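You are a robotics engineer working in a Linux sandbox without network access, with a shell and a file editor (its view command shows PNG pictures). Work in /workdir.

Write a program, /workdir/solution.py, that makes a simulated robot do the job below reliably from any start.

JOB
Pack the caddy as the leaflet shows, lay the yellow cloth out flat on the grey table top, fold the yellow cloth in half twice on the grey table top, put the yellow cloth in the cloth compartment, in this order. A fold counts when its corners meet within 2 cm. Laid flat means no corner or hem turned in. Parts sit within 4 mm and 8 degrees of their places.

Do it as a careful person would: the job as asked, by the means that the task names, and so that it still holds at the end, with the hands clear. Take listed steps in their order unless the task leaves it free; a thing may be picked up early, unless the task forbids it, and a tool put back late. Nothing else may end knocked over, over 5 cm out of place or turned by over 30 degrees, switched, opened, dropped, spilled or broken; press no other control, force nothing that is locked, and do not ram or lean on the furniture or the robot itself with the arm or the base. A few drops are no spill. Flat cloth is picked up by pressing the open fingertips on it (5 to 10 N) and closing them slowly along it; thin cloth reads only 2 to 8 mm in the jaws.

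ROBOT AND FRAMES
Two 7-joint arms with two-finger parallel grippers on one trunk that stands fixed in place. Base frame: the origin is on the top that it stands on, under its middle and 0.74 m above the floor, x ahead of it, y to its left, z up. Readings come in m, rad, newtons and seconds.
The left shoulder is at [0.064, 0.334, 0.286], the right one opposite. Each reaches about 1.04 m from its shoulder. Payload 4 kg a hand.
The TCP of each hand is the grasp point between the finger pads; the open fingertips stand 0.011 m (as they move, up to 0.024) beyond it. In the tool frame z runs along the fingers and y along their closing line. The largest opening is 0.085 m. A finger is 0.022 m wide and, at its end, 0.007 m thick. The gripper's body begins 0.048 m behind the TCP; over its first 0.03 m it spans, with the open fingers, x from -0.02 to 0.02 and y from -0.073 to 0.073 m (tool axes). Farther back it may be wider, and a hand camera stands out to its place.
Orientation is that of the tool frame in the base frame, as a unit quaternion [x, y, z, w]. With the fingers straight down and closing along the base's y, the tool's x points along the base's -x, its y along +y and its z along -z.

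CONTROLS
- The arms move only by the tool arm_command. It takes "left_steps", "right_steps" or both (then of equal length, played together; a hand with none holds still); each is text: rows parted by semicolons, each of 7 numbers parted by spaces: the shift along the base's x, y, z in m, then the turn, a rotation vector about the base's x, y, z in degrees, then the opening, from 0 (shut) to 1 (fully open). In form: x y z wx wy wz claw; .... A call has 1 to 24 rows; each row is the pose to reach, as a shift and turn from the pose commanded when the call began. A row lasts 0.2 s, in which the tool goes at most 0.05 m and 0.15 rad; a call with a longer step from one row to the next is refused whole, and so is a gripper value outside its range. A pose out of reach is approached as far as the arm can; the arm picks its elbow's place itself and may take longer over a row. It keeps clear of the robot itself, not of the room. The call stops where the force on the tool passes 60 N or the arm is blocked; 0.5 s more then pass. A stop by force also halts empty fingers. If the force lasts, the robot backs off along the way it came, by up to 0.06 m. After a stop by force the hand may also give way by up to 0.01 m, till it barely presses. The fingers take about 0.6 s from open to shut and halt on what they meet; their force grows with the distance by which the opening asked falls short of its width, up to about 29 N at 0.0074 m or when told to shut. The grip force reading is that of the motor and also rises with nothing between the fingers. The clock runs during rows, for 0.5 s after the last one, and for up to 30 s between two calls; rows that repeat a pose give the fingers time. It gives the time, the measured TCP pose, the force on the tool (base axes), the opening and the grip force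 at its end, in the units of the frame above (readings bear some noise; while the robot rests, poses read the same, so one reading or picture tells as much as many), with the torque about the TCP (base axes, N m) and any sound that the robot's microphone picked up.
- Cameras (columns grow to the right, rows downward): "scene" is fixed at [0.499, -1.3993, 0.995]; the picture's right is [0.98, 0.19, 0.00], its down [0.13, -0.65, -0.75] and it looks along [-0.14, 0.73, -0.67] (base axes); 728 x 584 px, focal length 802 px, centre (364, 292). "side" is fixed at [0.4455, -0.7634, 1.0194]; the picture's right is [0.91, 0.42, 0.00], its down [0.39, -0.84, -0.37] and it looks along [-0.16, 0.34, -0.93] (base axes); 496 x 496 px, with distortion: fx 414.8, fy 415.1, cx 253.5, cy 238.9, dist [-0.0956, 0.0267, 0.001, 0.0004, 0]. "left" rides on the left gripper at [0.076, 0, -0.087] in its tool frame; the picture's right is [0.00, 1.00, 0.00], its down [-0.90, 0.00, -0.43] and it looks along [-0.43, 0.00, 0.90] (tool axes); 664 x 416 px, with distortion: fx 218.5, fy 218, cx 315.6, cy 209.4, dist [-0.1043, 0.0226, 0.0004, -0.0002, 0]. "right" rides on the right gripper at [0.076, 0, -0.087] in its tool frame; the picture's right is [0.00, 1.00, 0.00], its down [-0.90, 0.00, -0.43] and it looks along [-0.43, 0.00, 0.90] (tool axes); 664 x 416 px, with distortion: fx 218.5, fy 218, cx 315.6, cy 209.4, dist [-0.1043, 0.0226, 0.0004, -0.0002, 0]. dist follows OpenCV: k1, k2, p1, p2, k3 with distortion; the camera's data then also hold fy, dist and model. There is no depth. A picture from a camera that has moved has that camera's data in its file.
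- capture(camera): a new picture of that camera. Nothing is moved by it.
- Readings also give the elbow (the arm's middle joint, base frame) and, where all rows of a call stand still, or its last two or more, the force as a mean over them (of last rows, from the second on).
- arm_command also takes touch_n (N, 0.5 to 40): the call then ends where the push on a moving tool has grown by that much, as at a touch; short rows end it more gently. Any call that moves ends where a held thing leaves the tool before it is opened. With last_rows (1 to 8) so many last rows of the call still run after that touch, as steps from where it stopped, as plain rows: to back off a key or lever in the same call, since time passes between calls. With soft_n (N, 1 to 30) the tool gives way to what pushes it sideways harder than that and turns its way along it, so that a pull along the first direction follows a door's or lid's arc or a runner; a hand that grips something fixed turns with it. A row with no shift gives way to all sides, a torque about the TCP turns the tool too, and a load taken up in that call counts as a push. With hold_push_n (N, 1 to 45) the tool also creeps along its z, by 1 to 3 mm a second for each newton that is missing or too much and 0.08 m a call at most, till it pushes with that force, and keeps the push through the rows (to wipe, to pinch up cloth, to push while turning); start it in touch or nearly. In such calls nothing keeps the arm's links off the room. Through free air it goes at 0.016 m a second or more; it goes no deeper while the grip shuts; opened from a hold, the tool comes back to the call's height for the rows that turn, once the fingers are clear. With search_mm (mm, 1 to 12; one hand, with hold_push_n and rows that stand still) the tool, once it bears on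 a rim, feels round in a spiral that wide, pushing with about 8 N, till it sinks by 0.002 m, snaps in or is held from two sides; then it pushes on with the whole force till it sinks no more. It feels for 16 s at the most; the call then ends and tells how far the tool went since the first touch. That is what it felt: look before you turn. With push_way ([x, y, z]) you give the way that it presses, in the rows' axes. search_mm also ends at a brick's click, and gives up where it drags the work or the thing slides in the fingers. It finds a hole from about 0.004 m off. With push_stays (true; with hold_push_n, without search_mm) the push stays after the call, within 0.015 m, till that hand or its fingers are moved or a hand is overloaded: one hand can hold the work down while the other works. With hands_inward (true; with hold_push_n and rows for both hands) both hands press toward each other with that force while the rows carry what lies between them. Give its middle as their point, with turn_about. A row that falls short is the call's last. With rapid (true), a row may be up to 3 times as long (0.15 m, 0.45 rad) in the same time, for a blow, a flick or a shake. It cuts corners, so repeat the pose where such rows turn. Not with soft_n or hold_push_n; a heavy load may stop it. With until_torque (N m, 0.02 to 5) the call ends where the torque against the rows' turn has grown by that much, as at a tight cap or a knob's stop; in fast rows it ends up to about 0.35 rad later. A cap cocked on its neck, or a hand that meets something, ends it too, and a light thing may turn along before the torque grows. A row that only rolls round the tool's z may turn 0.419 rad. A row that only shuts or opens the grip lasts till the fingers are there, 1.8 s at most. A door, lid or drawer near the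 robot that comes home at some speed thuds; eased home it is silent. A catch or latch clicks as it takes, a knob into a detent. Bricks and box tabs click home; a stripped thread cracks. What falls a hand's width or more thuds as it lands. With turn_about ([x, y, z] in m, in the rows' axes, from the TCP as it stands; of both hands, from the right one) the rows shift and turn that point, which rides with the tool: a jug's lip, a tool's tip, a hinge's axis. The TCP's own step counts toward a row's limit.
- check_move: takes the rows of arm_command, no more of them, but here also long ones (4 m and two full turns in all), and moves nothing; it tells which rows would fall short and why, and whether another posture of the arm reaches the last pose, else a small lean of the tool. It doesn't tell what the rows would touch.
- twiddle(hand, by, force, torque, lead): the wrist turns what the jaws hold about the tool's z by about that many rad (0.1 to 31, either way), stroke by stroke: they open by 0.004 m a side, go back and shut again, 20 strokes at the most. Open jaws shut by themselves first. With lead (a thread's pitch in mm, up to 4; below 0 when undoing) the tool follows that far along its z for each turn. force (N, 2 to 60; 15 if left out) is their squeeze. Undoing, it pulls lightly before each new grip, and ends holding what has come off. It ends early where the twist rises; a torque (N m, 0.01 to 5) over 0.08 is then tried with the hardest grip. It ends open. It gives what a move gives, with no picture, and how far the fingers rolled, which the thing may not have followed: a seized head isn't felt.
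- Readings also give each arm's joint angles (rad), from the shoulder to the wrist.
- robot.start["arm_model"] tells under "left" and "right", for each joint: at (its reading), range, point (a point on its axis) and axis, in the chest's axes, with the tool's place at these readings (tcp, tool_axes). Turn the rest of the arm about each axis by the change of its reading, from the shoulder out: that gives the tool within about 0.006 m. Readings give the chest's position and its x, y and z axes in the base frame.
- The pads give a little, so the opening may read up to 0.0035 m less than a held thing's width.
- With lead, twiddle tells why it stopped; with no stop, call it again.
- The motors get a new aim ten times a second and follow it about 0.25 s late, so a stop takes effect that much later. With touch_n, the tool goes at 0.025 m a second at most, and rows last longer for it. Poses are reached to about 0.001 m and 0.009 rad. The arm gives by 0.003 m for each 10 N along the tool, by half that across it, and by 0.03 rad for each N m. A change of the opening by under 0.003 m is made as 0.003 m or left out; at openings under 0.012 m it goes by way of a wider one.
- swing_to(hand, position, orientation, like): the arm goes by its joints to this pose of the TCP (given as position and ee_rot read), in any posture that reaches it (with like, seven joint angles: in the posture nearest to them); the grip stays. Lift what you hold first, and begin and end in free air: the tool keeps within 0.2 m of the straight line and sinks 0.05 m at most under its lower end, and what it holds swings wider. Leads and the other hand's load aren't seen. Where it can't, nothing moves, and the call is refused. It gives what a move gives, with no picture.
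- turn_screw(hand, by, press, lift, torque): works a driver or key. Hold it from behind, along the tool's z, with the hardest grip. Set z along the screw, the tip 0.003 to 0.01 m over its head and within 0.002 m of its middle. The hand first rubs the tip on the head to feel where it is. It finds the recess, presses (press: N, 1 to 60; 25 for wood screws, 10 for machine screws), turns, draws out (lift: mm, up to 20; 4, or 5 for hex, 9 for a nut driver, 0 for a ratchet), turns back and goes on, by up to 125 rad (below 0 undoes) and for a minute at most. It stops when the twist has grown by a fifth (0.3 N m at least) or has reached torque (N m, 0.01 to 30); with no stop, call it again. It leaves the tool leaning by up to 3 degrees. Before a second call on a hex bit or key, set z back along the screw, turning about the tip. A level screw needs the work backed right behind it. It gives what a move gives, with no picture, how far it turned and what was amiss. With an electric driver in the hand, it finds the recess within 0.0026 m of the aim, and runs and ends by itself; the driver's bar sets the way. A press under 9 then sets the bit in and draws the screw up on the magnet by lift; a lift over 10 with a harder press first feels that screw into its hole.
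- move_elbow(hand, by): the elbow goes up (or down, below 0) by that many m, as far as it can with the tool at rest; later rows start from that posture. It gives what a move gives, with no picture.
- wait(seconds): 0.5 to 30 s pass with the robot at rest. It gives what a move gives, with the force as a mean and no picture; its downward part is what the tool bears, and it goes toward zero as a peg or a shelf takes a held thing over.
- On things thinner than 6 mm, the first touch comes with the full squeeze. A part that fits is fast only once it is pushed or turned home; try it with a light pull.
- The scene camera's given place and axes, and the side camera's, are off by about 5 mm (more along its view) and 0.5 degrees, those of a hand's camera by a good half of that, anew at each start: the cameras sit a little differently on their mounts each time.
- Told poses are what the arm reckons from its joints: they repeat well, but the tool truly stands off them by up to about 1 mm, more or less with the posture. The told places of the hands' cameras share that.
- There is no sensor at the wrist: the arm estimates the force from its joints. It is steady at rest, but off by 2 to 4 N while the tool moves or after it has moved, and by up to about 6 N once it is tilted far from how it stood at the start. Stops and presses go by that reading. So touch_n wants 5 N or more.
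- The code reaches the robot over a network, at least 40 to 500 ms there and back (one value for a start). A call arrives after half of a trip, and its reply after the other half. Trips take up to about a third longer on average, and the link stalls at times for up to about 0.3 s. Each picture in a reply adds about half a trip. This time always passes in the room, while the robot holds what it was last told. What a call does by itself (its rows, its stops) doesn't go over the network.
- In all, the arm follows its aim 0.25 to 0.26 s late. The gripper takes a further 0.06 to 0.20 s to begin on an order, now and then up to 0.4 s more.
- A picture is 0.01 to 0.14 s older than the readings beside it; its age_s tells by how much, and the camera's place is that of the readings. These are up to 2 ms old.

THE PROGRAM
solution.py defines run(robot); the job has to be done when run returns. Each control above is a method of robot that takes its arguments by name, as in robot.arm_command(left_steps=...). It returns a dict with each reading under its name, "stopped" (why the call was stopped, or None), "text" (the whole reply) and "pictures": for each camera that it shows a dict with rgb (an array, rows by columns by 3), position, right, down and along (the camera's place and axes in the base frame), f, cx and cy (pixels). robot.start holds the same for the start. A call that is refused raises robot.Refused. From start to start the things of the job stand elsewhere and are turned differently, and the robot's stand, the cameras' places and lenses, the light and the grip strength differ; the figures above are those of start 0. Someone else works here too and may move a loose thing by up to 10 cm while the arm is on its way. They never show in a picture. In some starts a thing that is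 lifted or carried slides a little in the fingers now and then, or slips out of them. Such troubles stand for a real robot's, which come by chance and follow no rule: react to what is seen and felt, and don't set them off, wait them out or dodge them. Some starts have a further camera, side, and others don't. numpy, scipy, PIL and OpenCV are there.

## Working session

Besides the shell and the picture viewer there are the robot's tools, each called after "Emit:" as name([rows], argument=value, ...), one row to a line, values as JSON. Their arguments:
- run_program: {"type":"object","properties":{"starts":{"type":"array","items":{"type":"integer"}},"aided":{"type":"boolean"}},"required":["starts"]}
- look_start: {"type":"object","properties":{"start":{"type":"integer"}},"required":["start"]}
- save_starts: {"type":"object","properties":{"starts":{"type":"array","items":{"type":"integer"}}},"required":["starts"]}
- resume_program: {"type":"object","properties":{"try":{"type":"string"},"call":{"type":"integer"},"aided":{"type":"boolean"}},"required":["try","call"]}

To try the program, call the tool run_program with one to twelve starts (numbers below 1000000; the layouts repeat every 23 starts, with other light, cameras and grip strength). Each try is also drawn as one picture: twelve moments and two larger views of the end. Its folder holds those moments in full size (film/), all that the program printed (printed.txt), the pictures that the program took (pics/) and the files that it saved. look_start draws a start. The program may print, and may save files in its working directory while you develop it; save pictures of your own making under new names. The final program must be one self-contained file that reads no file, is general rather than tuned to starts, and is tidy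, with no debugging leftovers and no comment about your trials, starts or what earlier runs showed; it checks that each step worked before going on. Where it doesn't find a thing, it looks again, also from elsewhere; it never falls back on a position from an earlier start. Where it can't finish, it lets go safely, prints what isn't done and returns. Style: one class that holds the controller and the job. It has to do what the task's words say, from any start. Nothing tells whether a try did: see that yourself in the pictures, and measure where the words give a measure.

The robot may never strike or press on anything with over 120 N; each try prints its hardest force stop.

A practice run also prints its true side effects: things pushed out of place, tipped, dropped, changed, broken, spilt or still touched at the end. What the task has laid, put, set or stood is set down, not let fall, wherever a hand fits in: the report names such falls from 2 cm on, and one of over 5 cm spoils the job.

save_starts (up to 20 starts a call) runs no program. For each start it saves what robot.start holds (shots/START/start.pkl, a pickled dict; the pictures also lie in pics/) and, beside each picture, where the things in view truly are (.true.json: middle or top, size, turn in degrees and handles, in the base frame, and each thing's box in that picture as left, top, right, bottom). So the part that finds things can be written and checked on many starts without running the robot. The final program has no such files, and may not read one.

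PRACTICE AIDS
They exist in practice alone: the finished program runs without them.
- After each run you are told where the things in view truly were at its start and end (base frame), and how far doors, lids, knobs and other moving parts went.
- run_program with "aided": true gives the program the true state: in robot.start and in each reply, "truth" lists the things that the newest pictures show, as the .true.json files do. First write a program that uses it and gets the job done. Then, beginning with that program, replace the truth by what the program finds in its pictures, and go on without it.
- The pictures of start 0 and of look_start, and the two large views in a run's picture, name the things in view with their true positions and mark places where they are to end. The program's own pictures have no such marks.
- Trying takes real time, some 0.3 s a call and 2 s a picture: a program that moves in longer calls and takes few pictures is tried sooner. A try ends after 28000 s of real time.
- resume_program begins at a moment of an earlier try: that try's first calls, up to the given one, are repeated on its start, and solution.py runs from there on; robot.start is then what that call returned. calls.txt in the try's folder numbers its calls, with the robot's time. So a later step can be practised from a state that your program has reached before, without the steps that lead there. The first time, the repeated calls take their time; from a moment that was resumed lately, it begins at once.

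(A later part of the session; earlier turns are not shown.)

Emit:
run_program(starts=[38,39,40,41,42,43,44,45,46,47,48,49], aided=true)

```text
start 38: the program ran to its end; ended at 657 s after 260 calls; force stops 1, the hardest at 60 N; side effects: lens cloth is still touched; picture: runs/063_start38/film.png
truly, at the start (base frame, m): optics caddy middle [0.517, -0.444, 0.014], turned -45.0 degrees; air blower middle [0.416, -0.566, 0.049], turned 168.0 degrees; lens cleaner bottle middle [0.306, -0.334, 0.044], turned 116.0 degrees; swab tube middle [0.61, -0.705, 0.04], turned -43.0 degrees; lens brush middle [0.169, -0.359, 0.037], turned -110.0 degrees; magnifying loupe middle [0.304, -0.582, 0.022], turned -10.0 degrees; blue cover glass pot middle [0.326, -0.469, 0.018], turned 83.0 degrees; orange cover glass pot middle [0.466, -0.688, 0.018], turned 113.0 degrees; yellow cloth middle [0.19, -0.188, 0.021], its own corners [[0.112, -0.167, 0.001], [0.188, -0.192, 0.001], [0.319, -0.215, 0.001], [0.167, -0.176, 0.052]], 18% lying open; grey table top top [0.354, -0.212, 0.0], turned -45.0 degrees; cloth compartment top [0.474, -0.4, 0.006], turned -45.0 degrees; leaflet middle [0.59, -0.16, 0.133], turned -52.0 degrees
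truly, at the end (base frame, m): optics caddy middle [0.517, -0.444, 0.014], turned -45.0 degrees; air blower middle [0.416, -0.566, 0.049], turned 168.0 degrees; lens cleaner bottle middle [0.306, -0.334, 0.044], turned 116.0 degrees; swab tube middle [0.61, -0.705, 0.04], turned -43.0 degrees; lens brush middle [0.169, -0.359, 0.037], turned -110.0 degrees; magnifying loupe middle [0.304, -0.582, 0.022], turned -10.0 degrees; blue cover glass pot middle [0.326, -0.469, 0.018], turned 83.0 degrees; orange cover glass pot middle [0.466, -0.688, 0.018], turned 113.0 degrees; yellow cloth middle [0.216, -0.139, 0.006], its own corners [[0.271, -0.18, 0.034], [0.27, -0.177, 0.033], [0.265, -0.218, 0.002], [0.264, -0.213, 0.003]], 25% lying open; grey table top top [0.354, -0.212, 0.0], turned -45.0 degrees; cloth compartment top [0.474, -0.4, 0.006], turned -45.0 degrees; leaflet middle [0.59, -0.16, 0.133], turned -52.0 degrees
V 2  18a 26A 57A 89g25> 89g25P19 93g18P13 96g16X8 97g14s 97g14F 82A 95g31> 94g30s 96g14X7 97g14s 98g9s 98g5
flat[207] S15 sides 281 276 279 276 z 1 5 9 9 >0
f1[216]557s m20 p 0.0 0.1 w14,17 lying 0.00 z 56,66 | -47,1,6 -38,-3,25 | -1,0,13 -2,-5,9  | S17 278,140,292,141 1.00 ok >88
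f2[248]634s m12 p 0.3 0.1 w37,24 lying 0.00 z 87,81 | 2,1,2 -2,-1,3 -36,5,34 -39,4,33 max 41 LOSTTraceback (most recent call last):
  File "/workdir/lab2.py", line 86, in start
    try: d.run()
         ~~~~~^^
  File "/workdir/core.py", line 2082, in run
    steps[0][1]()
    ~~~~~~~~~~~^^
  File "/workdir/lab2.py", line 82, in put_cloth_away
    while s.loose and o is not None: o=s.unfold(o)
                                       ~~~~~~~~^^^
  File "/workdir/lab2.py", line 18, in unfold
    way=s.loose.pop(); fr=frame_of(o); fr=np.roll(fr,-np.argmax((fr+np.roll(fr,-1,0))@way),0)
                          ~~~~~~~~^^^
  File "/workdir/core.py", line 247, in frame_of
    frame = np.array([np.linalg.solve([normals[k - 1], normals[k]], [offsets[k - 1], offsets[k]]) for k in range(4)])
                      ~~~~~~~~~~~~~~~^^^^^^^^^^^^^^^^^^^^^^^^^^^^^^^^^^^^^^^^^^^^^^^^^^^^^^^^^^^^
    r = gufunc(a, b, signature=signature)
    raise LinAlgError("Singular matrix")
numpy.linalg.LinAlgError: Singular matrix
 end 656s

start 39: the program ran to its end; ended at 893 s after 389 calls; force stops 0; side effects: none; picture: runs/063_start39/film.png
truly, at the start (base frame, m): optics caddy middle [0.473, -0.422, 0.014], turned -40.0 degrees; air blower middle [0.556, -0.707, 0.049], turned -114.0 degrees; lens cleaner bottle middle [0.324, -0.546, 0.044], turned -150.0 degrees; swab tube middle [0.326, -0.626, 0.04], turned -104.0 degrees; lens brush middle [0.303, -0.306, 0.037], turned -50.0 degrees; magnifying loupe middle [0.297, -0.483, 0.022], turned -22.0 degrees; blue cover glass pot middle [0.187, -0.437, 0.018], turned 162.0 degrees; orange cover glass pot middle [0.424, -0.64, 0.018], turned 62.0 degrees; yellow cloth middle [0.126, -0.145, 0.02], its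 own corners [[0.044, -0.106, 0.001], [0.129, -0.143, 0.001], [0.257, -0.172, 0.001], [0.095, -0.225, 0.001]], 23% lying open; grey table top top [0.354, -0.212, 0.0], turned -45.0 degrees; cloth compartment top [0.425, -0.382, 0.006], turned -40.0 degrees; leaflet middle [0.638, -0.209, 0.133], turned -44.0 degrees
truly, at the end (base frame, m): optics caddy middle [0.473, -0.422, 0.014], turned -40.0 degrees; air blower middle [0.556, -0.707, 0.049], turned -114.0 degrees; lens cleaner bottle middle [0.324, -0.546, 0.044], turned -150.0 degrees; swab tube middle [0.326, -0.626, 0.04], turned -104.0 degrees; lens brush middle [0.303, -0.306, 0.037], turned -50.0 degrees; magnifying loupe middle [0.297, -0.483, 0.022], turned -22.0 degrees; blue cover glass pot middle [0.187, -0.437, 0.018], turned 162.0 degrees; orange cover glass pot middle [0.424, -0.64, 0.018], turned 62.0 degrees; yellow cloth middle [0.243, 0.027, 0.003], its own corners [[0.37, 0.148, 0.001], [0.103, 0.154, 0.003], [0.114, -0.119, 0.001], [0.367, -0.085, 0.001]], 89% lying open; grey table top top [0.354, -0.212, 0.0], turned -45.0 degrees; cloth compartment top [0.425, -0.382, 0.006], turned -40.0 degrees; leaflet middle [0.638, -0.209, 0.133], turned -44.0 degrees
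V 0  24a 40A 44a 52A 56A 57A 74A 95g13> 93g19P18 96g10s 96g9X8 97g10F 80A 99g7
flat[223] S13 sides 280 282 282 270 z 1 7 1 8 >-20
f1[232]539s m15 p 0.0 0.0 w22,14 lying 0.00 z 50,47 | -54,2,7 -53,-15,4 | -1,1,9 -13,-19,18  | S15 291,142,285,144 1.00 ok
U1 m18 z 65,82,93,90 S16 0.50 278,140,293,144
 50A 51A 43a 44A 45A 83ANot done: lay out, fold and stow the cloth (time cap).
 end 893s

start 40: the program ran to its end; ended at 223 s after 81 calls; force stops 0; side effects: none; picture: runs/063_start40/film.png
truly, at the start (base frame, m): optics caddy middle [0.545, -0.496, 0.014], turned 137.0 degrees; air blower middle [0.521, -0.694, 0.049], turned 102.0 degrees; lens cleaner bottle middle [0.247, -0.345, 0.044], turned -49.0 degrees; swab tube middle [0.13, -0.422, 0.04], turned 17.0 degrees; lens brush middle [0.308, -0.537, 0.037], turned 128.0 degrees; magnifying loupe middle [0.375, -0.282, 0.022], turned 116.0 degrees; blue cover glass pot middle [0.258, -0.431, 0.018], turned -108.0 degrees; orange cover glass pot middle [0.432, -0.642, 0.018], turned -20.0 degrees; yellow cloth middle [0.131, -0.12, 0.021], its own corners [[0.035, -0.149, 0.001], [0.096, -0.113, 0.001], [0.261, -0.09, 0.001], [0.154, -0.15, 0.018]], 19% lying open; grey table top top [0.318, -0.177, 0.0], turned -45.0 degrees; cloth compartment top [0.59, -0.538, 0.006], turned 137.0 degrees; leaflet middle [0.585, -0.176, 0.133], turned -55.0 degrees
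truly, at the end (base frame, m): optics caddy middle [0.545, -0.496, 0.014], turned 137.0 degrees; air blower middle [0.521, -0.694, 0.049], turned 102.0 degrees; lens cleaner bottle middle [0.247, -0.345, 0.044], turned -49.0 degrees; swab tube middle [0.13, -0.422, 0.04], turned 17.0 degrees; lens brush middle [0.308, -0.537, 0.037], turned 128.0 degrees; magnifying loupe middle [0.375, -0.282, 0.022], turned 116.0 degrees; blue cover glass pot middle [0.258, -0.431, 0.018], turned -108.0 degrees; orange cover glass pot middle [0.432, -0.642, 0.018], turned -20.0 degrees; yellow cloth middle [0.246, 0.095, 0.003], its own corners [[0.054, 0.083, 0.003], [0.277, -0.071, 0.001], [0.441, 0.091, 0.001], [0.239, 0.289, 0.004]], 92% lying open; grey table top top [0.318, -0.177, 0.0], turned -45.0 degrees; cloth compartment top [0.59, -0.538, 0.006], turned 137.0 degrees; leaflet middle [0.585, -0.176, 0.133], turned -55.0 degrees
V 1  19a 29A 35ANot done: lay out, fold and stow the cloth (the cloth was not found).
 end 223s

start 41: the program ran to its end; ended at 901 s after 399 calls; force stops 0; side effects: none; picture: runs/063_start41/film.png
truly, at the start (base frame, m): optics caddy middle [0.475, -0.41, 0.014], turned -45.0 degrees; air blower middle [0.241, -0.459, 0.049], turned 56.0 degrees; lens cleaner bottle middle [0.324, -0.511, 0.044], turned -21.0 degrees; swab tube middle [0.64, -0.636, 0.04], turned 81.0 degrees; lens brush middle [0.479, -0.721, 0.037], turned 159.0 degrees; magnifying loupe middle [0.313, -0.595, 0.022], turned -94.0 degrees; blue cover glass pot middle [0.413, -0.57, 0.018], turned 85.0 degrees; orange cover glass pot middle [0.544, -0.747, 0.018], turned 138.0 degrees; yellow cloth middle [0.185, -0.227, 0.017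], its own corners [[0.1, -0.208, 0.001], [0.162, -0.25, 0.001], [0.322, -0.246, 0.001], [0.185, -0.284, 0.001]], 21% lying open; grey table top top [0.354, -0.212, 0.0], turned -45.0 degrees; cloth compartment top [0.431, -0.366, 0.006], turned -45.0 degrees; leaflet middle [0.593, -0.142, 0.133], turned -49.0 degrees
truly, at the end (base frame, m): optics caddy middle [0.475, -0.41, 0.014], turned -45.0 degrees; air blower middle [0.241, -0.459, 0.049], turned 56.0 degrees; lens cleaner bottle middle [0.324, -0.511, 0.044], turned -21.0 degrees; swab tube middle [0.64, -0.636, 0.04], turned 81.0 degrees; lens brush middle [0.479, -0.721, 0.037], turned 159.0 degrees; magnifying loupe middle [0.313, -0.595, 0.022], turned -94.0 degrees; blue cover glass pot middle [0.413, -0.57, 0.018], turned 85.0 degrees; orange cover glass pot middle [0.544, -0.747, 0.018], turned 138.0 degrees; yellow cloth middle [0.214, 0.012, 0.003], its own corners [[0.324, 0.158, 0.001], [0.054, 0.12, 0.001], [0.112, -0.158, 0.002], [0.368, -0.067, 0.001]], 89% lying open; grey table top top [0.354, -0.212, 0.0], turned -45.0 degrees; cloth compartment top [0.431, -0.366, 0.006], turned -45.0 degrees; leaflet middle [0.593, -0.142, 0.133], turned -49.0 degrees
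V 2  21a 29A 58A 84A 97g5
flat[102] S4 sides 280 281 280 277 z 9 4 4 1 >17
f1[113]278s m15 p 0.0 0.1 MISS | S6 283,277,280,264 1.00 BAD 94g12> 95g8P9 97g6
flat[150] S9 sides 274 283 279 284 z 8 4 2 3 >8
f1[159]378s m22 p 0.0 0.1 w20,16 lying 0.00 z 51,53 | -43,-1,10 -66,-12,8 | 4,-3,1 4,-8,15  | S11 283,143,290,138 1.00 ok >-49
f2[193]449s m9 p 0.1 0.3 w101,40 lying 0.00 z 62,79 | 1,-5,4 -1,5,1 -11,-5,18 0,2,15 max 14 | 1,-6,3 -1,6,1 -5,0,8 2,3,2 max 12  | S13 146,143,147,146 0.99 ok
 b[216] 12 p0.0,0.0 w85 z 88,3,12,80 -> 145 -> 124 S14 K 128,-10,11 49,80,26 90,38,9 108,-30,7 | 166,129,121,176 in -5
 24a 26a 38A 31A 70A 84A 88g29> 88g28s 89g22s 89g25sNot done: lay out, fold and stow the cloth (time cap).
 end 901s

start 42: the program ran to its end; ended at 906 s after 384 calls; force stops 0; side effects: none; picture: runs/063_start42/film.png
truly, at the start (base frame, m): optics caddy middle [0.508, -0.435, 0.014], turned 135.0 degrees; air blower middle [0.619, -0.712, 0.049], turned -50.0 degrees; lens cleaner bottle middle [0.326, -0.475, 0.044], turned 166.0 degrees; swab tube middle [0.395, -0.641, 0.04], turned -159.0 degrees; lens brush middle [0.51, -0.76, 0.037], turned -161.0 degrees; magnifying loupe middle [0.241, -0.362, 0.022], turned -89.0 degrees; blue cover glass pot middle [0.358, -0.543, 0.018], turned 175.0 degrees; orange cover glass pot middle [0.224, -0.466, 0.018], turned 56.0 degrees; yellow cloth middle [0.108, -0.178, 0.018], its own corners [[0.027, -0.143, 0.001], [0.1, -0.183, 0.001], [0.237, -0.195, 0.001], [0.096, -0.242, 0.001]], 22% lying open; grey table top top [0.354, -0.212, 0.0], turned -45.0 degrees; cloth compartment top [0.552, -0.478, 0.006], turned 135.0 degrees; leaflet middle [0.623, -0.173, 0.133], turned -40.0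 degrees
truly, at the end (base frame, m): optics caddy middle [0.508, -0.435, 0.014], turned 135.0 degrees; air blower middle [0.619, -0.712, 0.049], turned -50.0 degrees; lens cleaner bottle middle [0.326, -0.475, 0.044], turned 166.0 degrees; swab tube middle [0.395, -0.641, 0.04], turned -159.0 degrees; lens brush middle [0.51, -0.76, 0.037], turned -161.0 degrees; magnifying loupe middle [0.241, -0.362, 0.022], turned -89.0 degrees; blue cover glass pot middle [0.358, -0.543, 0.018], turned 175.0 degrees; orange cover glass pot middle [0.224, -0.466, 0.018], turned 56.0 degrees; yellow cloth middle [0.239, 0.03, 0.002], its own corners [[0.076, -0.08, 0.001], [0.14, 0.184, 0.001], [0.401, 0.139, 0.001], [0.35, -0.13, 0.009]], 95% lying open; grey table top top [0.354, -0.212, 0.0], turned -45.0 degrees; cloth compartment top [0.552, -0.478, 0.006], turned 135.0 degrees; leaflet middle [0.623, -0.173, 0.133], turned -40.0 degrees
V 0  22a 26A 42A 38A 72A 73A 71A 88A 92g22s 94g12P15 95g12P11 95g12s 96g10s 96g11A 97g9> 96g14P20 97g10P8 97g10s 97g11A 98g14s 99g10s 99g9
flat[293] S21 sides 273 272 285 276 z 1 1 1 1 >4
f1[302]739s m11 p 0.0 0.0 w20,20 lying 0.00 z 48,46 | -42,13,4 -55,0,5 | 19,8,6 0,-4,5  | S23 292,135,280,148 0.99 ok
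U1 m3 z 90,1,2,69 S24 0.98 287,275,286,280
 98g11> 98g10s 98g8
flat[375] S27 sides 276 274 275 276 z 1 1 2 8 >9Not done: lay out, fold and stow the cloth (time cap).
 end 906s

start 43: the program ran to its end; ended at 894 s after 416 calls; force stops 0; side effects: none; picture: runs/063_start43/film.png
truly, at the start (base frame, m): optics caddy middle [0.524, -0.461, 0.014], turned -42.0 degrees; air blower middle [0.427, -0.61, 0.049], turned -36.0 degrees; lens cleaner bottle middle [0.203, -0.363, 0.044], turned 55.0 degrees; swab tube middle [0.489, -0.645, 0.04], turned -47.0 degrees; lens brush middle [0.382, -0.686, 0.037], turned -134.0 degrees; magnifying loupe middle [0.275, -0.532, 0.022], turned -59.0 degrees; blue cover glass pot middle [0.342, -0.326, 0.018], turned -162.0 degrees; orange cover glass pot middle [0.517, -0.712, 0.018], turned -148.0 degrees; yellow cloth middle [0.136, -0.133, 0.015], its own corners [[0.052, -0.116, 0.001], [0.128, -0.157, 0.001], [0.271, -0.132, 0.001], [0.133, -0.204, 0.001]], 24% lying open; grey table top top [0.354, -0.212, 0.0], turned -45.0 degrees; cloth compartment top [0.478, -0.419, 0.006], turned -42.0 degrees; leaflet middle [0.659, -0.206, 0.133], turned -45.0 degrees
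truly, at the end (base frame, m): optics caddy middle [0.524, -0.461, 0.014], turned -42.0 degrees; air blower middle [0.427, -0.61, 0.049], turned -36.0 degrees; lens cleaner bottle middle [0.203, -0.363, 0.044], turned 55.0 degrees; swab tube middle [0.489, -0.645, 0.04], turned -47.0 degrees; lens brush middle [0.382, -0.686, 0.037], turned -134.0 degrees; magnifying loupe middle [0.275, -0.532, 0.022], turned -59.0 degrees; blue cover glass pot middle [0.342, -0.326, 0.018], turned -162.0 degrees; orange cover glass pot middle [0.517, -0.712, 0.018], turned -148.0 degrees; yellow cloth middle [0.188, -0.074, 0.002], its own corners [[0.101, 0.108, 0.002], [0.038, -0.14, 0.001], [0.272, -0.257, 0.001], [0.359, 0.006, 0.001]], 95% lying open; grey table top top [0.354, -0.212, 0.0], turned -45.0 degrees; cloth compartment top [0.478, -0.419, 0.006], turned -42.0 degrees; leaflet middle [0.659, -0.206, 0.133], turned -45.0 degrees
V 1  24a 26a 40A 56A 90g39> 93g23s 95g8X10 97g4
flat[107] S7 sides 280 279 286 278 z 2 7 1 4 >-17
f1[116]264s m14 p 0.0 0.0 w19,19 lying 0.00 z 45,49 | -54,-7,9 -57,-3,5 | -1,-7,12 -5,-11,2  | S9 288,140,288,140 1.00 ok >62
f2[151]337s m0 p 0.2 0.1 w19,27 lying 0.00 z 57,14 MISS | S11 141,275,143,283 0.99 ok
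f2[166]370s m8 p 0.2 0.2 w24,32 lying 0.00 z 68,35 | -2,-2,2 2,2,1 -28,-1,27 -66,-26,34 max 72 | 1,0,1 -1,0,1 12,1,5 14,-6,7 max 17  | S12 145,147,142,143 1.00 ok
 c[190] 17 >0 p0.0,0.0 w41 z 74,67,68,83 -> 12 -> 14 S14 K 113,11,7 102,9,7 99,10,7 110,7,7 | 151,145,141,146 in 8
 d[222] 14 p0.0,0.0 w24 z 43,42,8,54 -> 78 -> 80 S15 K 91,-5,7 28,-2,7 42,-64,9 96,-5,7 | 156,178,139,160 in -11
 30a 39A 52A 53A 54a 52A 69A 66A 66ANot done: lay out, fold and stow the cloth (time cap).
 end 894s

start 44: the program ran to its end; ended at 909 s after 403 calls; force stops 0; side effects: none; picture: runs/063_start44/film.png
truly, at the start (base frame, m): optics caddy middle [0.461, -0.388, 0.014], turned -41.0 degrees; air blower middle [0.326, -0.512, 0.049], turned 56.0 degrees; lens cleaner bottle middle [0.365, -0.588, 0.044], turned -81.0 degrees; swab tube middle [0.429, -0.685, 0.04], turned -166.0 degrees; lens brush middle [0.544, -0.581, 0.037], turned 54.0 degrees; magnifying loupe middle [0.123, -0.389, 0.022], turned -26.0 degrees; blue cover glass pot middle [0.262, -0.472, 0.018], turned -24.0 degrees; orange cover glass pot middle [0.208, -0.372, 0.018], turned -21.0 degrees; yellow cloth middle [0.12, -0.198, 0.017], its own corners [[0.031, -0.179, 0.001], [0.105, -0.221, 0.001], [0.258, -0.199, 0.001], [0.097, -0.261, 0.003]], 22% lying open; grey table top top [0.354, -0.212, 0.0], turned -45.0 degrees; cloth compartment top [0.414, -0.348, 0.006], turned -41.0 degrees; leaflet middle [0.667, -0.247, 0.133], turned -43.0 degrees
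truly, at the end (base frame, m): optics caddy middle [0.461, -0.388, 0.014], turned -41.0 degrees; air blower middle [0.326, -0.512, 0.049], turned 56.0 degrees; lens cleaner bottle middle [0.365, -0.588, 0.044], turned -81.0 degrees; swab tube middle [0.429, -0.685, 0.04], turned -166.0 degrees; lens brush middle [0.544, -0.581, 0.037], turned 54.0 degrees; magnifying loupe middle [0.123, -0.389, 0.022], turned -26.0 degrees; blue cover glass pot middle [0.262, -0.472, 0.018], turned -24.0 degrees; orange cover glass pot middle [0.208, -0.372, 0.018], turned -21.0 degrees; yellow cloth middle [0.245, 0.014, 0.002], its own corners [[0.345, 0.187, 0.001], [0.072, 0.112, 0.001], [0.143, -0.157, 0.001], [0.412, -0.083, 0.001]], 98% lying open; grey table top top [0.354, -0.212, 0.0], turned -45.0 degrees; cloth compartment top [0.414, -0.348, 0.006], turned -41.0 degrees; leaflet middle [0.667, -0.247, 0.133], turned -43.0 degrees
V 2  22A 22a 35A 51A 85A 93g29> 91g44s 93g32s 93g32s 93g32F 78A 97g9> 97g9s 97g7s 97g6
flat[208] S14 sides 282 277 277 282 z 1 14 1 1
f1[208]504s m12 p 0.0 0.0 w20,16 lying 0.00 z 56,49 | -31,-20,23 -46,2,13 | 27,-15,8 12,5,1  | S15 294,140,286,150 1.00 BAD
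U1 m4 z 1,79,66,1 S16 0.97 282,269,285,287
 97g9P12 98g4
flat[267] S18 sides 279 281 280 280 z 1 9 4 1
f1[267]611s m8 p 0.0 0.0 MISS | S19 287,258,281,283 1.00 BAD 95g18P22 97g5
flat[291] S21 sides 280 286 285 272 z 1 10 1 1
f1[291]660s m13 p 0.0 0.0 w20,12 lying 0.00 z 57,50 | -53,3,19 -46,-5,14 | -23,4,9 7,-9,7  | S22 297,129,280,139 1.00 BAD
U1 m5 z 66,81,75,64 S23 0.38 286,75,283,147
 38A! 54A 96g15> 95g15X12 97g11sNot done: lay out, fold and stow the cloth (time cap).
 end 909s

start 45: the program ran to its end; ended at 900 s after 420 calls; force stops 0; side effects: none; picture: runs/063_start45/film.png
truly, at the start (base frame, m): optics caddy middle [0.485, -0.423, 0.014], turned -50.0 degrees; air blower middle [0.462, -0.747, 0.049], turned -54.0 degrees; lens cleaner bottle middle [0.213, -0.484, 0.044], turned -137.0 degrees; swab tube middle [0.421, -0.59, 0.04], turned 118.0 degrees; lens brush middle [0.419, -0.663, 0.037], turned 25.0 degrees; magnifying loupe middle [0.377, -0.549, 0.022], turned 76.0 degrees; blue cover glass pot middle [0.279, -0.55, 0.018], turned 154.0 degrees; orange cover glass pot middle [0.588, -0.658, 0.018], turned 29.0 degrees; yellow cloth middle [0.165, -0.224, 0.019], its own corners [[0.093, -0.184, 0.001], [0.147, -0.245, 0.001], [0.288, -0.268, 0.001], [0.171, -0.265, 0.01]], 19% lying open; grey table top top [0.354, -0.212, 0.0], turned -45.0 degrees; cloth compartment top [0.445, -0.375, 0.006], turned -50.0 degrees; leaflet middle [0.565, -0.102, 0.133], turned -45.0 degrees
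truly, at the end (base frame, m): optics caddy middle [0.485, -0.423, 0.014], turned -50.0 degrees; air blower middle [0.462, -0.747, 0.049], turned -54.0 degrees; lens cleaner bottle middle [0.213, -0.484, 0.044], turned -137.0 degrees; swab tube middle [0.421, -0.59, 0.04], turned 118.0 degrees; lens brush middle [0.419, -0.663, 0.037], turned 25.0 degrees; magnifying loupe middle [0.377, -0.549, 0.022], turned 76.0 degrees; blue cover glass pot middle [0.279, -0.55, 0.018], turned 154.0 degrees; orange cover glass pot middle [0.588, -0.658, 0.018], turned 29.0 degrees; yellow cloth middle [0.221, -0.02, 0.003], its own corners [[0.141, 0.113, 0.001], [0.163, -0.158, 0.014], [0.167, -0.158, 0.006], [0.153, 0.117, 0.001]], 50% lying open; grey table top top [0.354, -0.212, 0.0], turned -45.0 degrees; cloth compartment top [0.445, -0.375, 0.006], turned -50.0 degrees; leaflet middle [0.565, -0.102, 0.133], turned -45.0 degrees
V 0  19a 31A 46A 77A 91g18> 92g19s 93g16X20 96g7
flat[130] S7 sides 275 279 282 278 z 1 1 4 1 >24
f1[139]320s m-0 p 0.0 0.1 w16,24 lying 0.00 z 49,57 | -63,4,8 -43,-8,23 | -30,-7,19 2,-9,4  | S9 149,272,140,289 1.00 ok
U1 m2 z 67,79,68,1 S10 0.57 240,295,195,296
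 57A 57A 92g14> 92g14P21 96g13s 96g8
flat[260] S16 sides 279 273 281 272 z 14 1 10 4 >0 >0
f1[280]652s m13 p 0.2 0.0 w20,20 lying 0.00 z 59,47 | -31,-1,20 -56,6,3 | 21,-10,4 -16,-3,16  | S19 142,287,148,291 1.00 ok
U1 m5 z 67,77,10,4 S20 0.92 277,258,285,276
 92g13> 92g13P23 95g11X8 96g8s 96g6P8 98g5
flat[387] S26 sides 279 275 281 278 z 10 1 9 5
f1[387]836s m1 p 0.1 0.0 w20,20 lying 0.00 z 54,46 | -32,-5,18 -44,1,5 | 12,-3,1 7,-1,15  | S27 292,138,284,142 1.00 ok >104Not done: lay out, fold and stow the cloth (time cap).
 end 900s

start 46: the program ran to its end; ended at 890 s after 382 calls; force stops 0; side effects: none; picture: runs/063_start46/film.png
truly, at the start (base frame, m): optics caddy middle [0.496, -0.417, 0.014], turned -46.0 degrees; air blower middle [0.439, -0.588, 0.049], turned -85.0 degrees; lens cleaner bottle middle [0.28, -0.409, 0.044], turned 97.0 degrees; swab tube middle [0.488, -0.771, 0.04], turned 165.0 degrees; lens brush middle [0.209, -0.511, 0.037], turned -151.0 degrees; magnifying loupe middle [0.202, -0.382, 0.022], turned -99.0 degrees; blue cover glass pot middle [0.564, -0.718, 0.018], turned -150.0 degrees; orange cover glass pot middle [0.505, -0.662, 0.018], turned 15.0 degrees; yellow cloth middle [0.158, -0.142, 0.018], its own corners [[0.085, -0.124, 0.001], [0.147, -0.155, 0.001], [0.286, -0.155, 0.001], [0.166, -0.186, 0.015]], 20% lying open; grey table top top [0.354, -0.212, 0.0], turned -45.0 degrees; cloth compartment top [0.453, -0.373, 0.006], turned -46.0 degrees; leaflet middle [0.647, -0.229, 0.133], turned -47.0 degrees
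truly, at the end (base frame, m): optics caddy middle [0.496, -0.417, 0.014], turned -46.0 degrees; air blower middle [0.439, -0.588, 0.049], turned -85.0 degrees; lens cleaner bottle middle [0.28, -0.409, 0.044], turned 97.0 degrees; swab tube middle [0.488, -0.771, 0.04], turned 165.0 degrees; lens brush middle [0.209, -0.511, 0.037], turned -151.0 degrees; magnifying loupe middle [0.202, -0.382, 0.022], turned -99.0 degrees; blue cover glass pot middle [0.564, -0.718, 0.018], turned -150.0 degrees; orange cover glass pot middle [0.505, -0.662, 0.018], turned 15.0 degrees; yellow cloth middle [0.23, 0.018, 0.003], its own corners [[0.391, -0.084, 0.012], [0.289, 0.116, 0.001], [0.065, 0.124, 0.004], [0.126, -0.138, 0.001]], 88% lying open; grey table top top [0.354, -0.212, 0.0], turned -45.0 degrees; cloth compartment top [0.453, -0.373, 0.006], turned -46.0 degrees; leaflet middle [0.647, -0.229, 0.133], turned -47.0 degrees
V 1  20a 48A 50A 91g29> 89g37s 89g35F 76A 98g10> 90g25X27 98g8s 97g11A 98g6
flat[167] S11 sides 280 283 282 279 z 5 2 3 2 >-17
f1[176]435s m22 p 0.0 0.0 w20,20 lying 0.00 z 47,47 | -46,-8,11 -58,4,8 | 7,-5,1 -14,-9,14  | S13 144,283,143,292 1.00 ok
U1 m15 z 67,2,76,79 S14 0.53 163,258,245,300
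 53A 57A 33a 31A 40a 44A 78A 93g41> 85ANot done: lay out, fold and stow the cloth (time cap).
 end 890s

start 47: the program ran to its end; ended at 905 s after 412 calls; force stops 0; side effects: none; picture: runs/063_start47/film.png
truly, at the start (base frame, m): optics caddy middle [0.478, -0.413, 0.014], turned -44.0 degrees; air blower middle [0.458, -0.642, 0.049], turned -95.0 degrees; lens cleaner bottle middle [0.391, -0.681, 0.044], turned -72.0 degrees; swab tube middle [0.394, -0.546, 0.04], turned 126.0 degrees; lens brush middle [0.202, -0.426, 0.037], turned -111.0 degrees; magnifying loupe middle [0.222, -0.365, 0.022], turned 23.0 degrees; blue cover glass pot middle [0.315, -0.522, 0.018], turned 127.0 degrees; orange cover glass pot middle [0.558, -0.744, 0.018], turned -14.0 degrees; yellow cloth middle [0.204, -0.168, 0.019], its own corners [[0.109, -0.147, 0.001], [0.204, -0.171, 0.001], [0.333, -0.166, 0.001], [0.2, -0.229, 0.001]], 21% lying open; grey table top top [0.354, -0.212, 0.0], turned -45.0 degrees; cloth compartment top [0.433, -0.37, 0.006], turned -44.0 degrees; leaflet middle [0.634, -0.201, 0.133], turned -47.0 degrees
truly, at the end (base frame, m): optics caddy middle [0.478, -0.413, 0.014], turned -44.0 degrees; air blower middle [0.458, -0.642, 0.049], turned -95.0 degrees; lens cleaner bottle middle [0.391, -0.681, 0.044], turned -72.0 degrees; swab tube middle [0.394, -0.546, 0.04], turned 126.0 degrees; lens brush middle [0.202, -0.426, 0.037], turned -111.0 degrees; magnifying loupe middle [0.222, -0.365, 0.022], turned 23.0 degrees; blue cover glass pot middle [0.315, -0.522, 0.018], turned 127.0 degrees; orange cover glass pot middle [0.558, -0.744, 0.018], turned -14.0 degrees; yellow cloth middle [0.251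, 0.028, 0.002], its own corners [[0.074, -0.049, 0.013], [0.2, 0.117, 0.004], [0.429, 0.118, 0.001], [0.337, -0.151, 0.001]], 93% lying open; grey table top top [0.354, -0.212, 0.0], turned -45.0 degrees; cloth compartment top [0.433, -0.37, 0.006], turned -44.0 degrees; leaflet middle [0.634, -0.201, 0.133], turned -47.0 degrees
V 2  21A 47A 95g9> 94g12X11 97g7s 97g7
flat[83] S5 sides 273 285 284 277 z 7 1 1 1 >4
f1[92]224s m13 p 0.0 0.0 w16,16 lying 0.00 z 53,37 | -64,7,8 -56,-16,3 | -6,-2,2 5,-20,14  | S7 291,138,281,144 0.99 ok
U1 m5 z 67,1,1,83 S8 0.86 313,154,283,287
 86A 96g13> 94g17s 95g14P12 98g12s 98g9
flat[189] S14 sides 280 281 280 272 z 15 1 1 1 >13
f1[198]447s m31 p 0.1 0.0 w20,12 lying 0.00 z 60,54 | -49,-11,16 -61,6,4 | -3,-9,2 -28,-7,16  | S16 290,142,286,142 1.00 ok
U1 m13 z 68,3,1,81 S17 0.96 287,275,285,269
 96g9> 96g9P7 97g8s 98g5
flat[273] S21 sides 275 281 281 278 z 12 1 1 1 >9
f1[282]625s m31 p 0.1 0.0 w20,20 lying 0.00 z 58,48 | -44,0,20 -47,-3,3 | -2,2,1 -9,-13,18  | S23 290,141,290,141 0.99 ok
U1 m16 z 71,67,1,82 S24 0.57 291,219,264,197
 57A 79A 77A 94g52> 92g52s 93g50sNot done: lay out, fold and stow the cloth (time cap).
 end 905s

start 48: the program ran to its end; ended at 892 s after 389 calls; force stops 0; side effects: none; picture: runs/063_start48/film.png
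truly, at the start (base frame, m): optics caddy middle [0.52, -0.48, 0.014], turned -46.0 degrees; air blower middle [0.425, -0.676, 0.049], turned 179.0 degrees; lens cleaner bottle middle [0.289, -0.316, 0.044], turned 128.0 degrees; swab tube middle [0.555, -0.712, 0.04], turned -31.0 degrees; lens brush middle [0.444, -0.753, 0.037], turned -32.0 degrees; magnifying loupe middle [0.169, -0.417, 0.022], turned -127.0 degrees; blue cover glass pot middle [0.262, -0.418, 0.018], turned -128.0 degrees; orange cover glass pot middle [0.317, -0.618, 0.018], turned 142.0 degrees; yellow cloth middle [0.079, -0.177, 0.015], its own corners [[0.008, -0.116, 0.001], [0.103, -0.154, 0.011], [0.208, -0.211, 0.001], [0.091, -0.271, 0.001]], 23% lying open; grey table top top [0.354, -0.212, 0.0], turned -45.0 degrees; cloth compartment top [0.477, -0.435, 0.006], turned -46.0 degrees; leaflet middle [0.598, -0.152, 0.133], turned -47.0 degrees
truly, at the end (base frame, m): optics caddy middle [0.52, -0.48, 0.014], turned -46.0 degrees; air blower middle [0.425, -0.676, 0.049], turned 179.0 degrees; lens cleaner bottle middle [0.289, -0.316, 0.044], turned 128.0 degrees; swab tube middle [0.555, -0.712, 0.04], turned -31.0 degrees; lens brush middle [0.444, -0.753, 0.037], turned -32.0 degrees; magnifying loupe middle [0.169, -0.417, 0.022], turned -127.0 degrees; blue cover glass pot middle [0.262, -0.418, 0.018], turned -128.0 degrees; orange cover glass pot middle [0.317, -0.618, 0.018], turned 142.0 degrees; yellow cloth middle [0.228, -0.034, 0.003], its own corners [[0.076, -0.164, 0.001], [0.346, -0.166, 0.007], [0.371, 0.092, 0.011], [0.134, 0.072, 0.001]], 87% lying open; grey table top top [0.354, -0.212, 0.0], turned -45.0 degrees; cloth compartment top [0.477, -0.435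, 0.006], turned -46.0 degrees; leaflet middle [0.598, -0.152, 0.133], turned -47.0 degrees
V 0  22a 40A 79A 94g13> 92g16P29 91g15X16 89g16X23 94g10P18 97g7X8 98g4
flat[139] S9 sides 284 285 283 281 z 1 3 1 1
f1[139]347s m11 p 0.0 0.1 w20,20 lying 0.00 z 46,48 | -45,-2,10 -40,5,6 | 0,-16,3 25,-4,4  | S10 275,131,293,151 1.00 BAD
U1 m1 z 66,68,68,1 S11 0.57 258,238,289,200
 57A 43A 38a 42A 72A 82A 83A 84A 82A 83A 77ANot done: lay out, fold and stow the cloth (time cap).
 end 892s

start 49: the program ran to its end; ended at 968 s after 409 calls; force stops 0; side effects: none; picture: runs/063_start49/film.png
truly, at the start (base frame, m): optics caddy middle [0.528, -0.461, 0.014], turned -39.0 degrees; air blower middle [0.582, -0.714, 0.049], turned -143.0 degrees; lens cleaner bottle middle [0.425, -0.621, 0.044], turned 12.0 degrees; swab tube middle [0.269, -0.511, 0.04], turned 87.0 degrees; lens brush middle [0.515, -0.684, 0.037], turned 127.0 degrees; magnifying loupe middle [0.445, -0.691, 0.022], turned 52.0 degrees; blue cover glass pot middle [0.202, -0.368, 0.018], turned 156.0 degrees; orange cover glass pot middle [0.312, -0.554, 0.018], turned 126.0 degrees; yellow cloth middle [0.17, -0.186, 0.019], its own corners [[0.081, -0.141, 0.001], [0.176, -0.189, 0.001], [0.301, -0.207, 0.001], [0.15, -0.268, 0.001]], 23% lying open; grey table top top [0.354, -0.212, 0.0], turned -45.0 degrees; cloth compartment top [0.48, -0.422, 0.006], turned -39.0 degrees; leaflet middle [0.624, -0.158, 0.133], turned -44.0 degrees
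truly, at the end (base frame, m): optics caddy middle [0.528, -0.461, 0.014], turned -39.0 degrees; air blower middle [0.582, -0.714, 0.049], turned -143.0 degrees; lens cleaner bottle middle [0.425, -0.621, 0.044], turned 12.0 degrees; swab tube middle [0.269, -0.511, 0.04], turned 87.0 degrees; lens brush middle [0.515, -0.684, 0.037], turned 127.0 degrees; magnifying loupe middle [0.445, -0.691, 0.022], turned 52.0 degrees; blue cover glass pot middle [0.202, -0.368, 0.018], turned 156.0 degrees; orange cover glass pot middle [0.312, -0.554, 0.018], turned 126.0 degrees; yellow cloth middle [0.254, 0.016, 0.007], its own corners [[0.132, 0.03, 0.004], [0.126, 0.032, 0.005], [0.349, -0.075, 0.017], [0.354, -0.03, 0.001]], 34% lying open; grey table top top [0.354, -0.212, 0.0], turned -45.0 degrees; cloth compartment top [0.48, -0.422, 0.006], turned -39.0 degrees; leaflet middle [0.624, -0.158, 0.133], turned -44.0 degrees
V 1  23A 59A 91g29> 92g30s 93g17s 93g17F 83A 97g9s 97g5
flat[134] S8 sides 278 281 279 282 z 1 3 3 1 >0
f1[145]380s m15 p 0.0 0.0 w20,16 lying 0.00 z 52,50 | -43,-10,7 -77,6,4 | 9,-12,15 -4,-5,25  | S10 290,122,285,134 1.02 BAD >67
f2[189]496s m5 p 0.3 0.2 w24,16 lying 0.00 z 78,27 MISS | S12 134,282,125,278 1.00 BAD
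U1 m-32
 45A 53A 95g19> 95g19s 98g11s 98g10A 98g13s 98g13F 81A 36aNot done: lay out, fold and stow the cloth (time cap).
 end 968s
```

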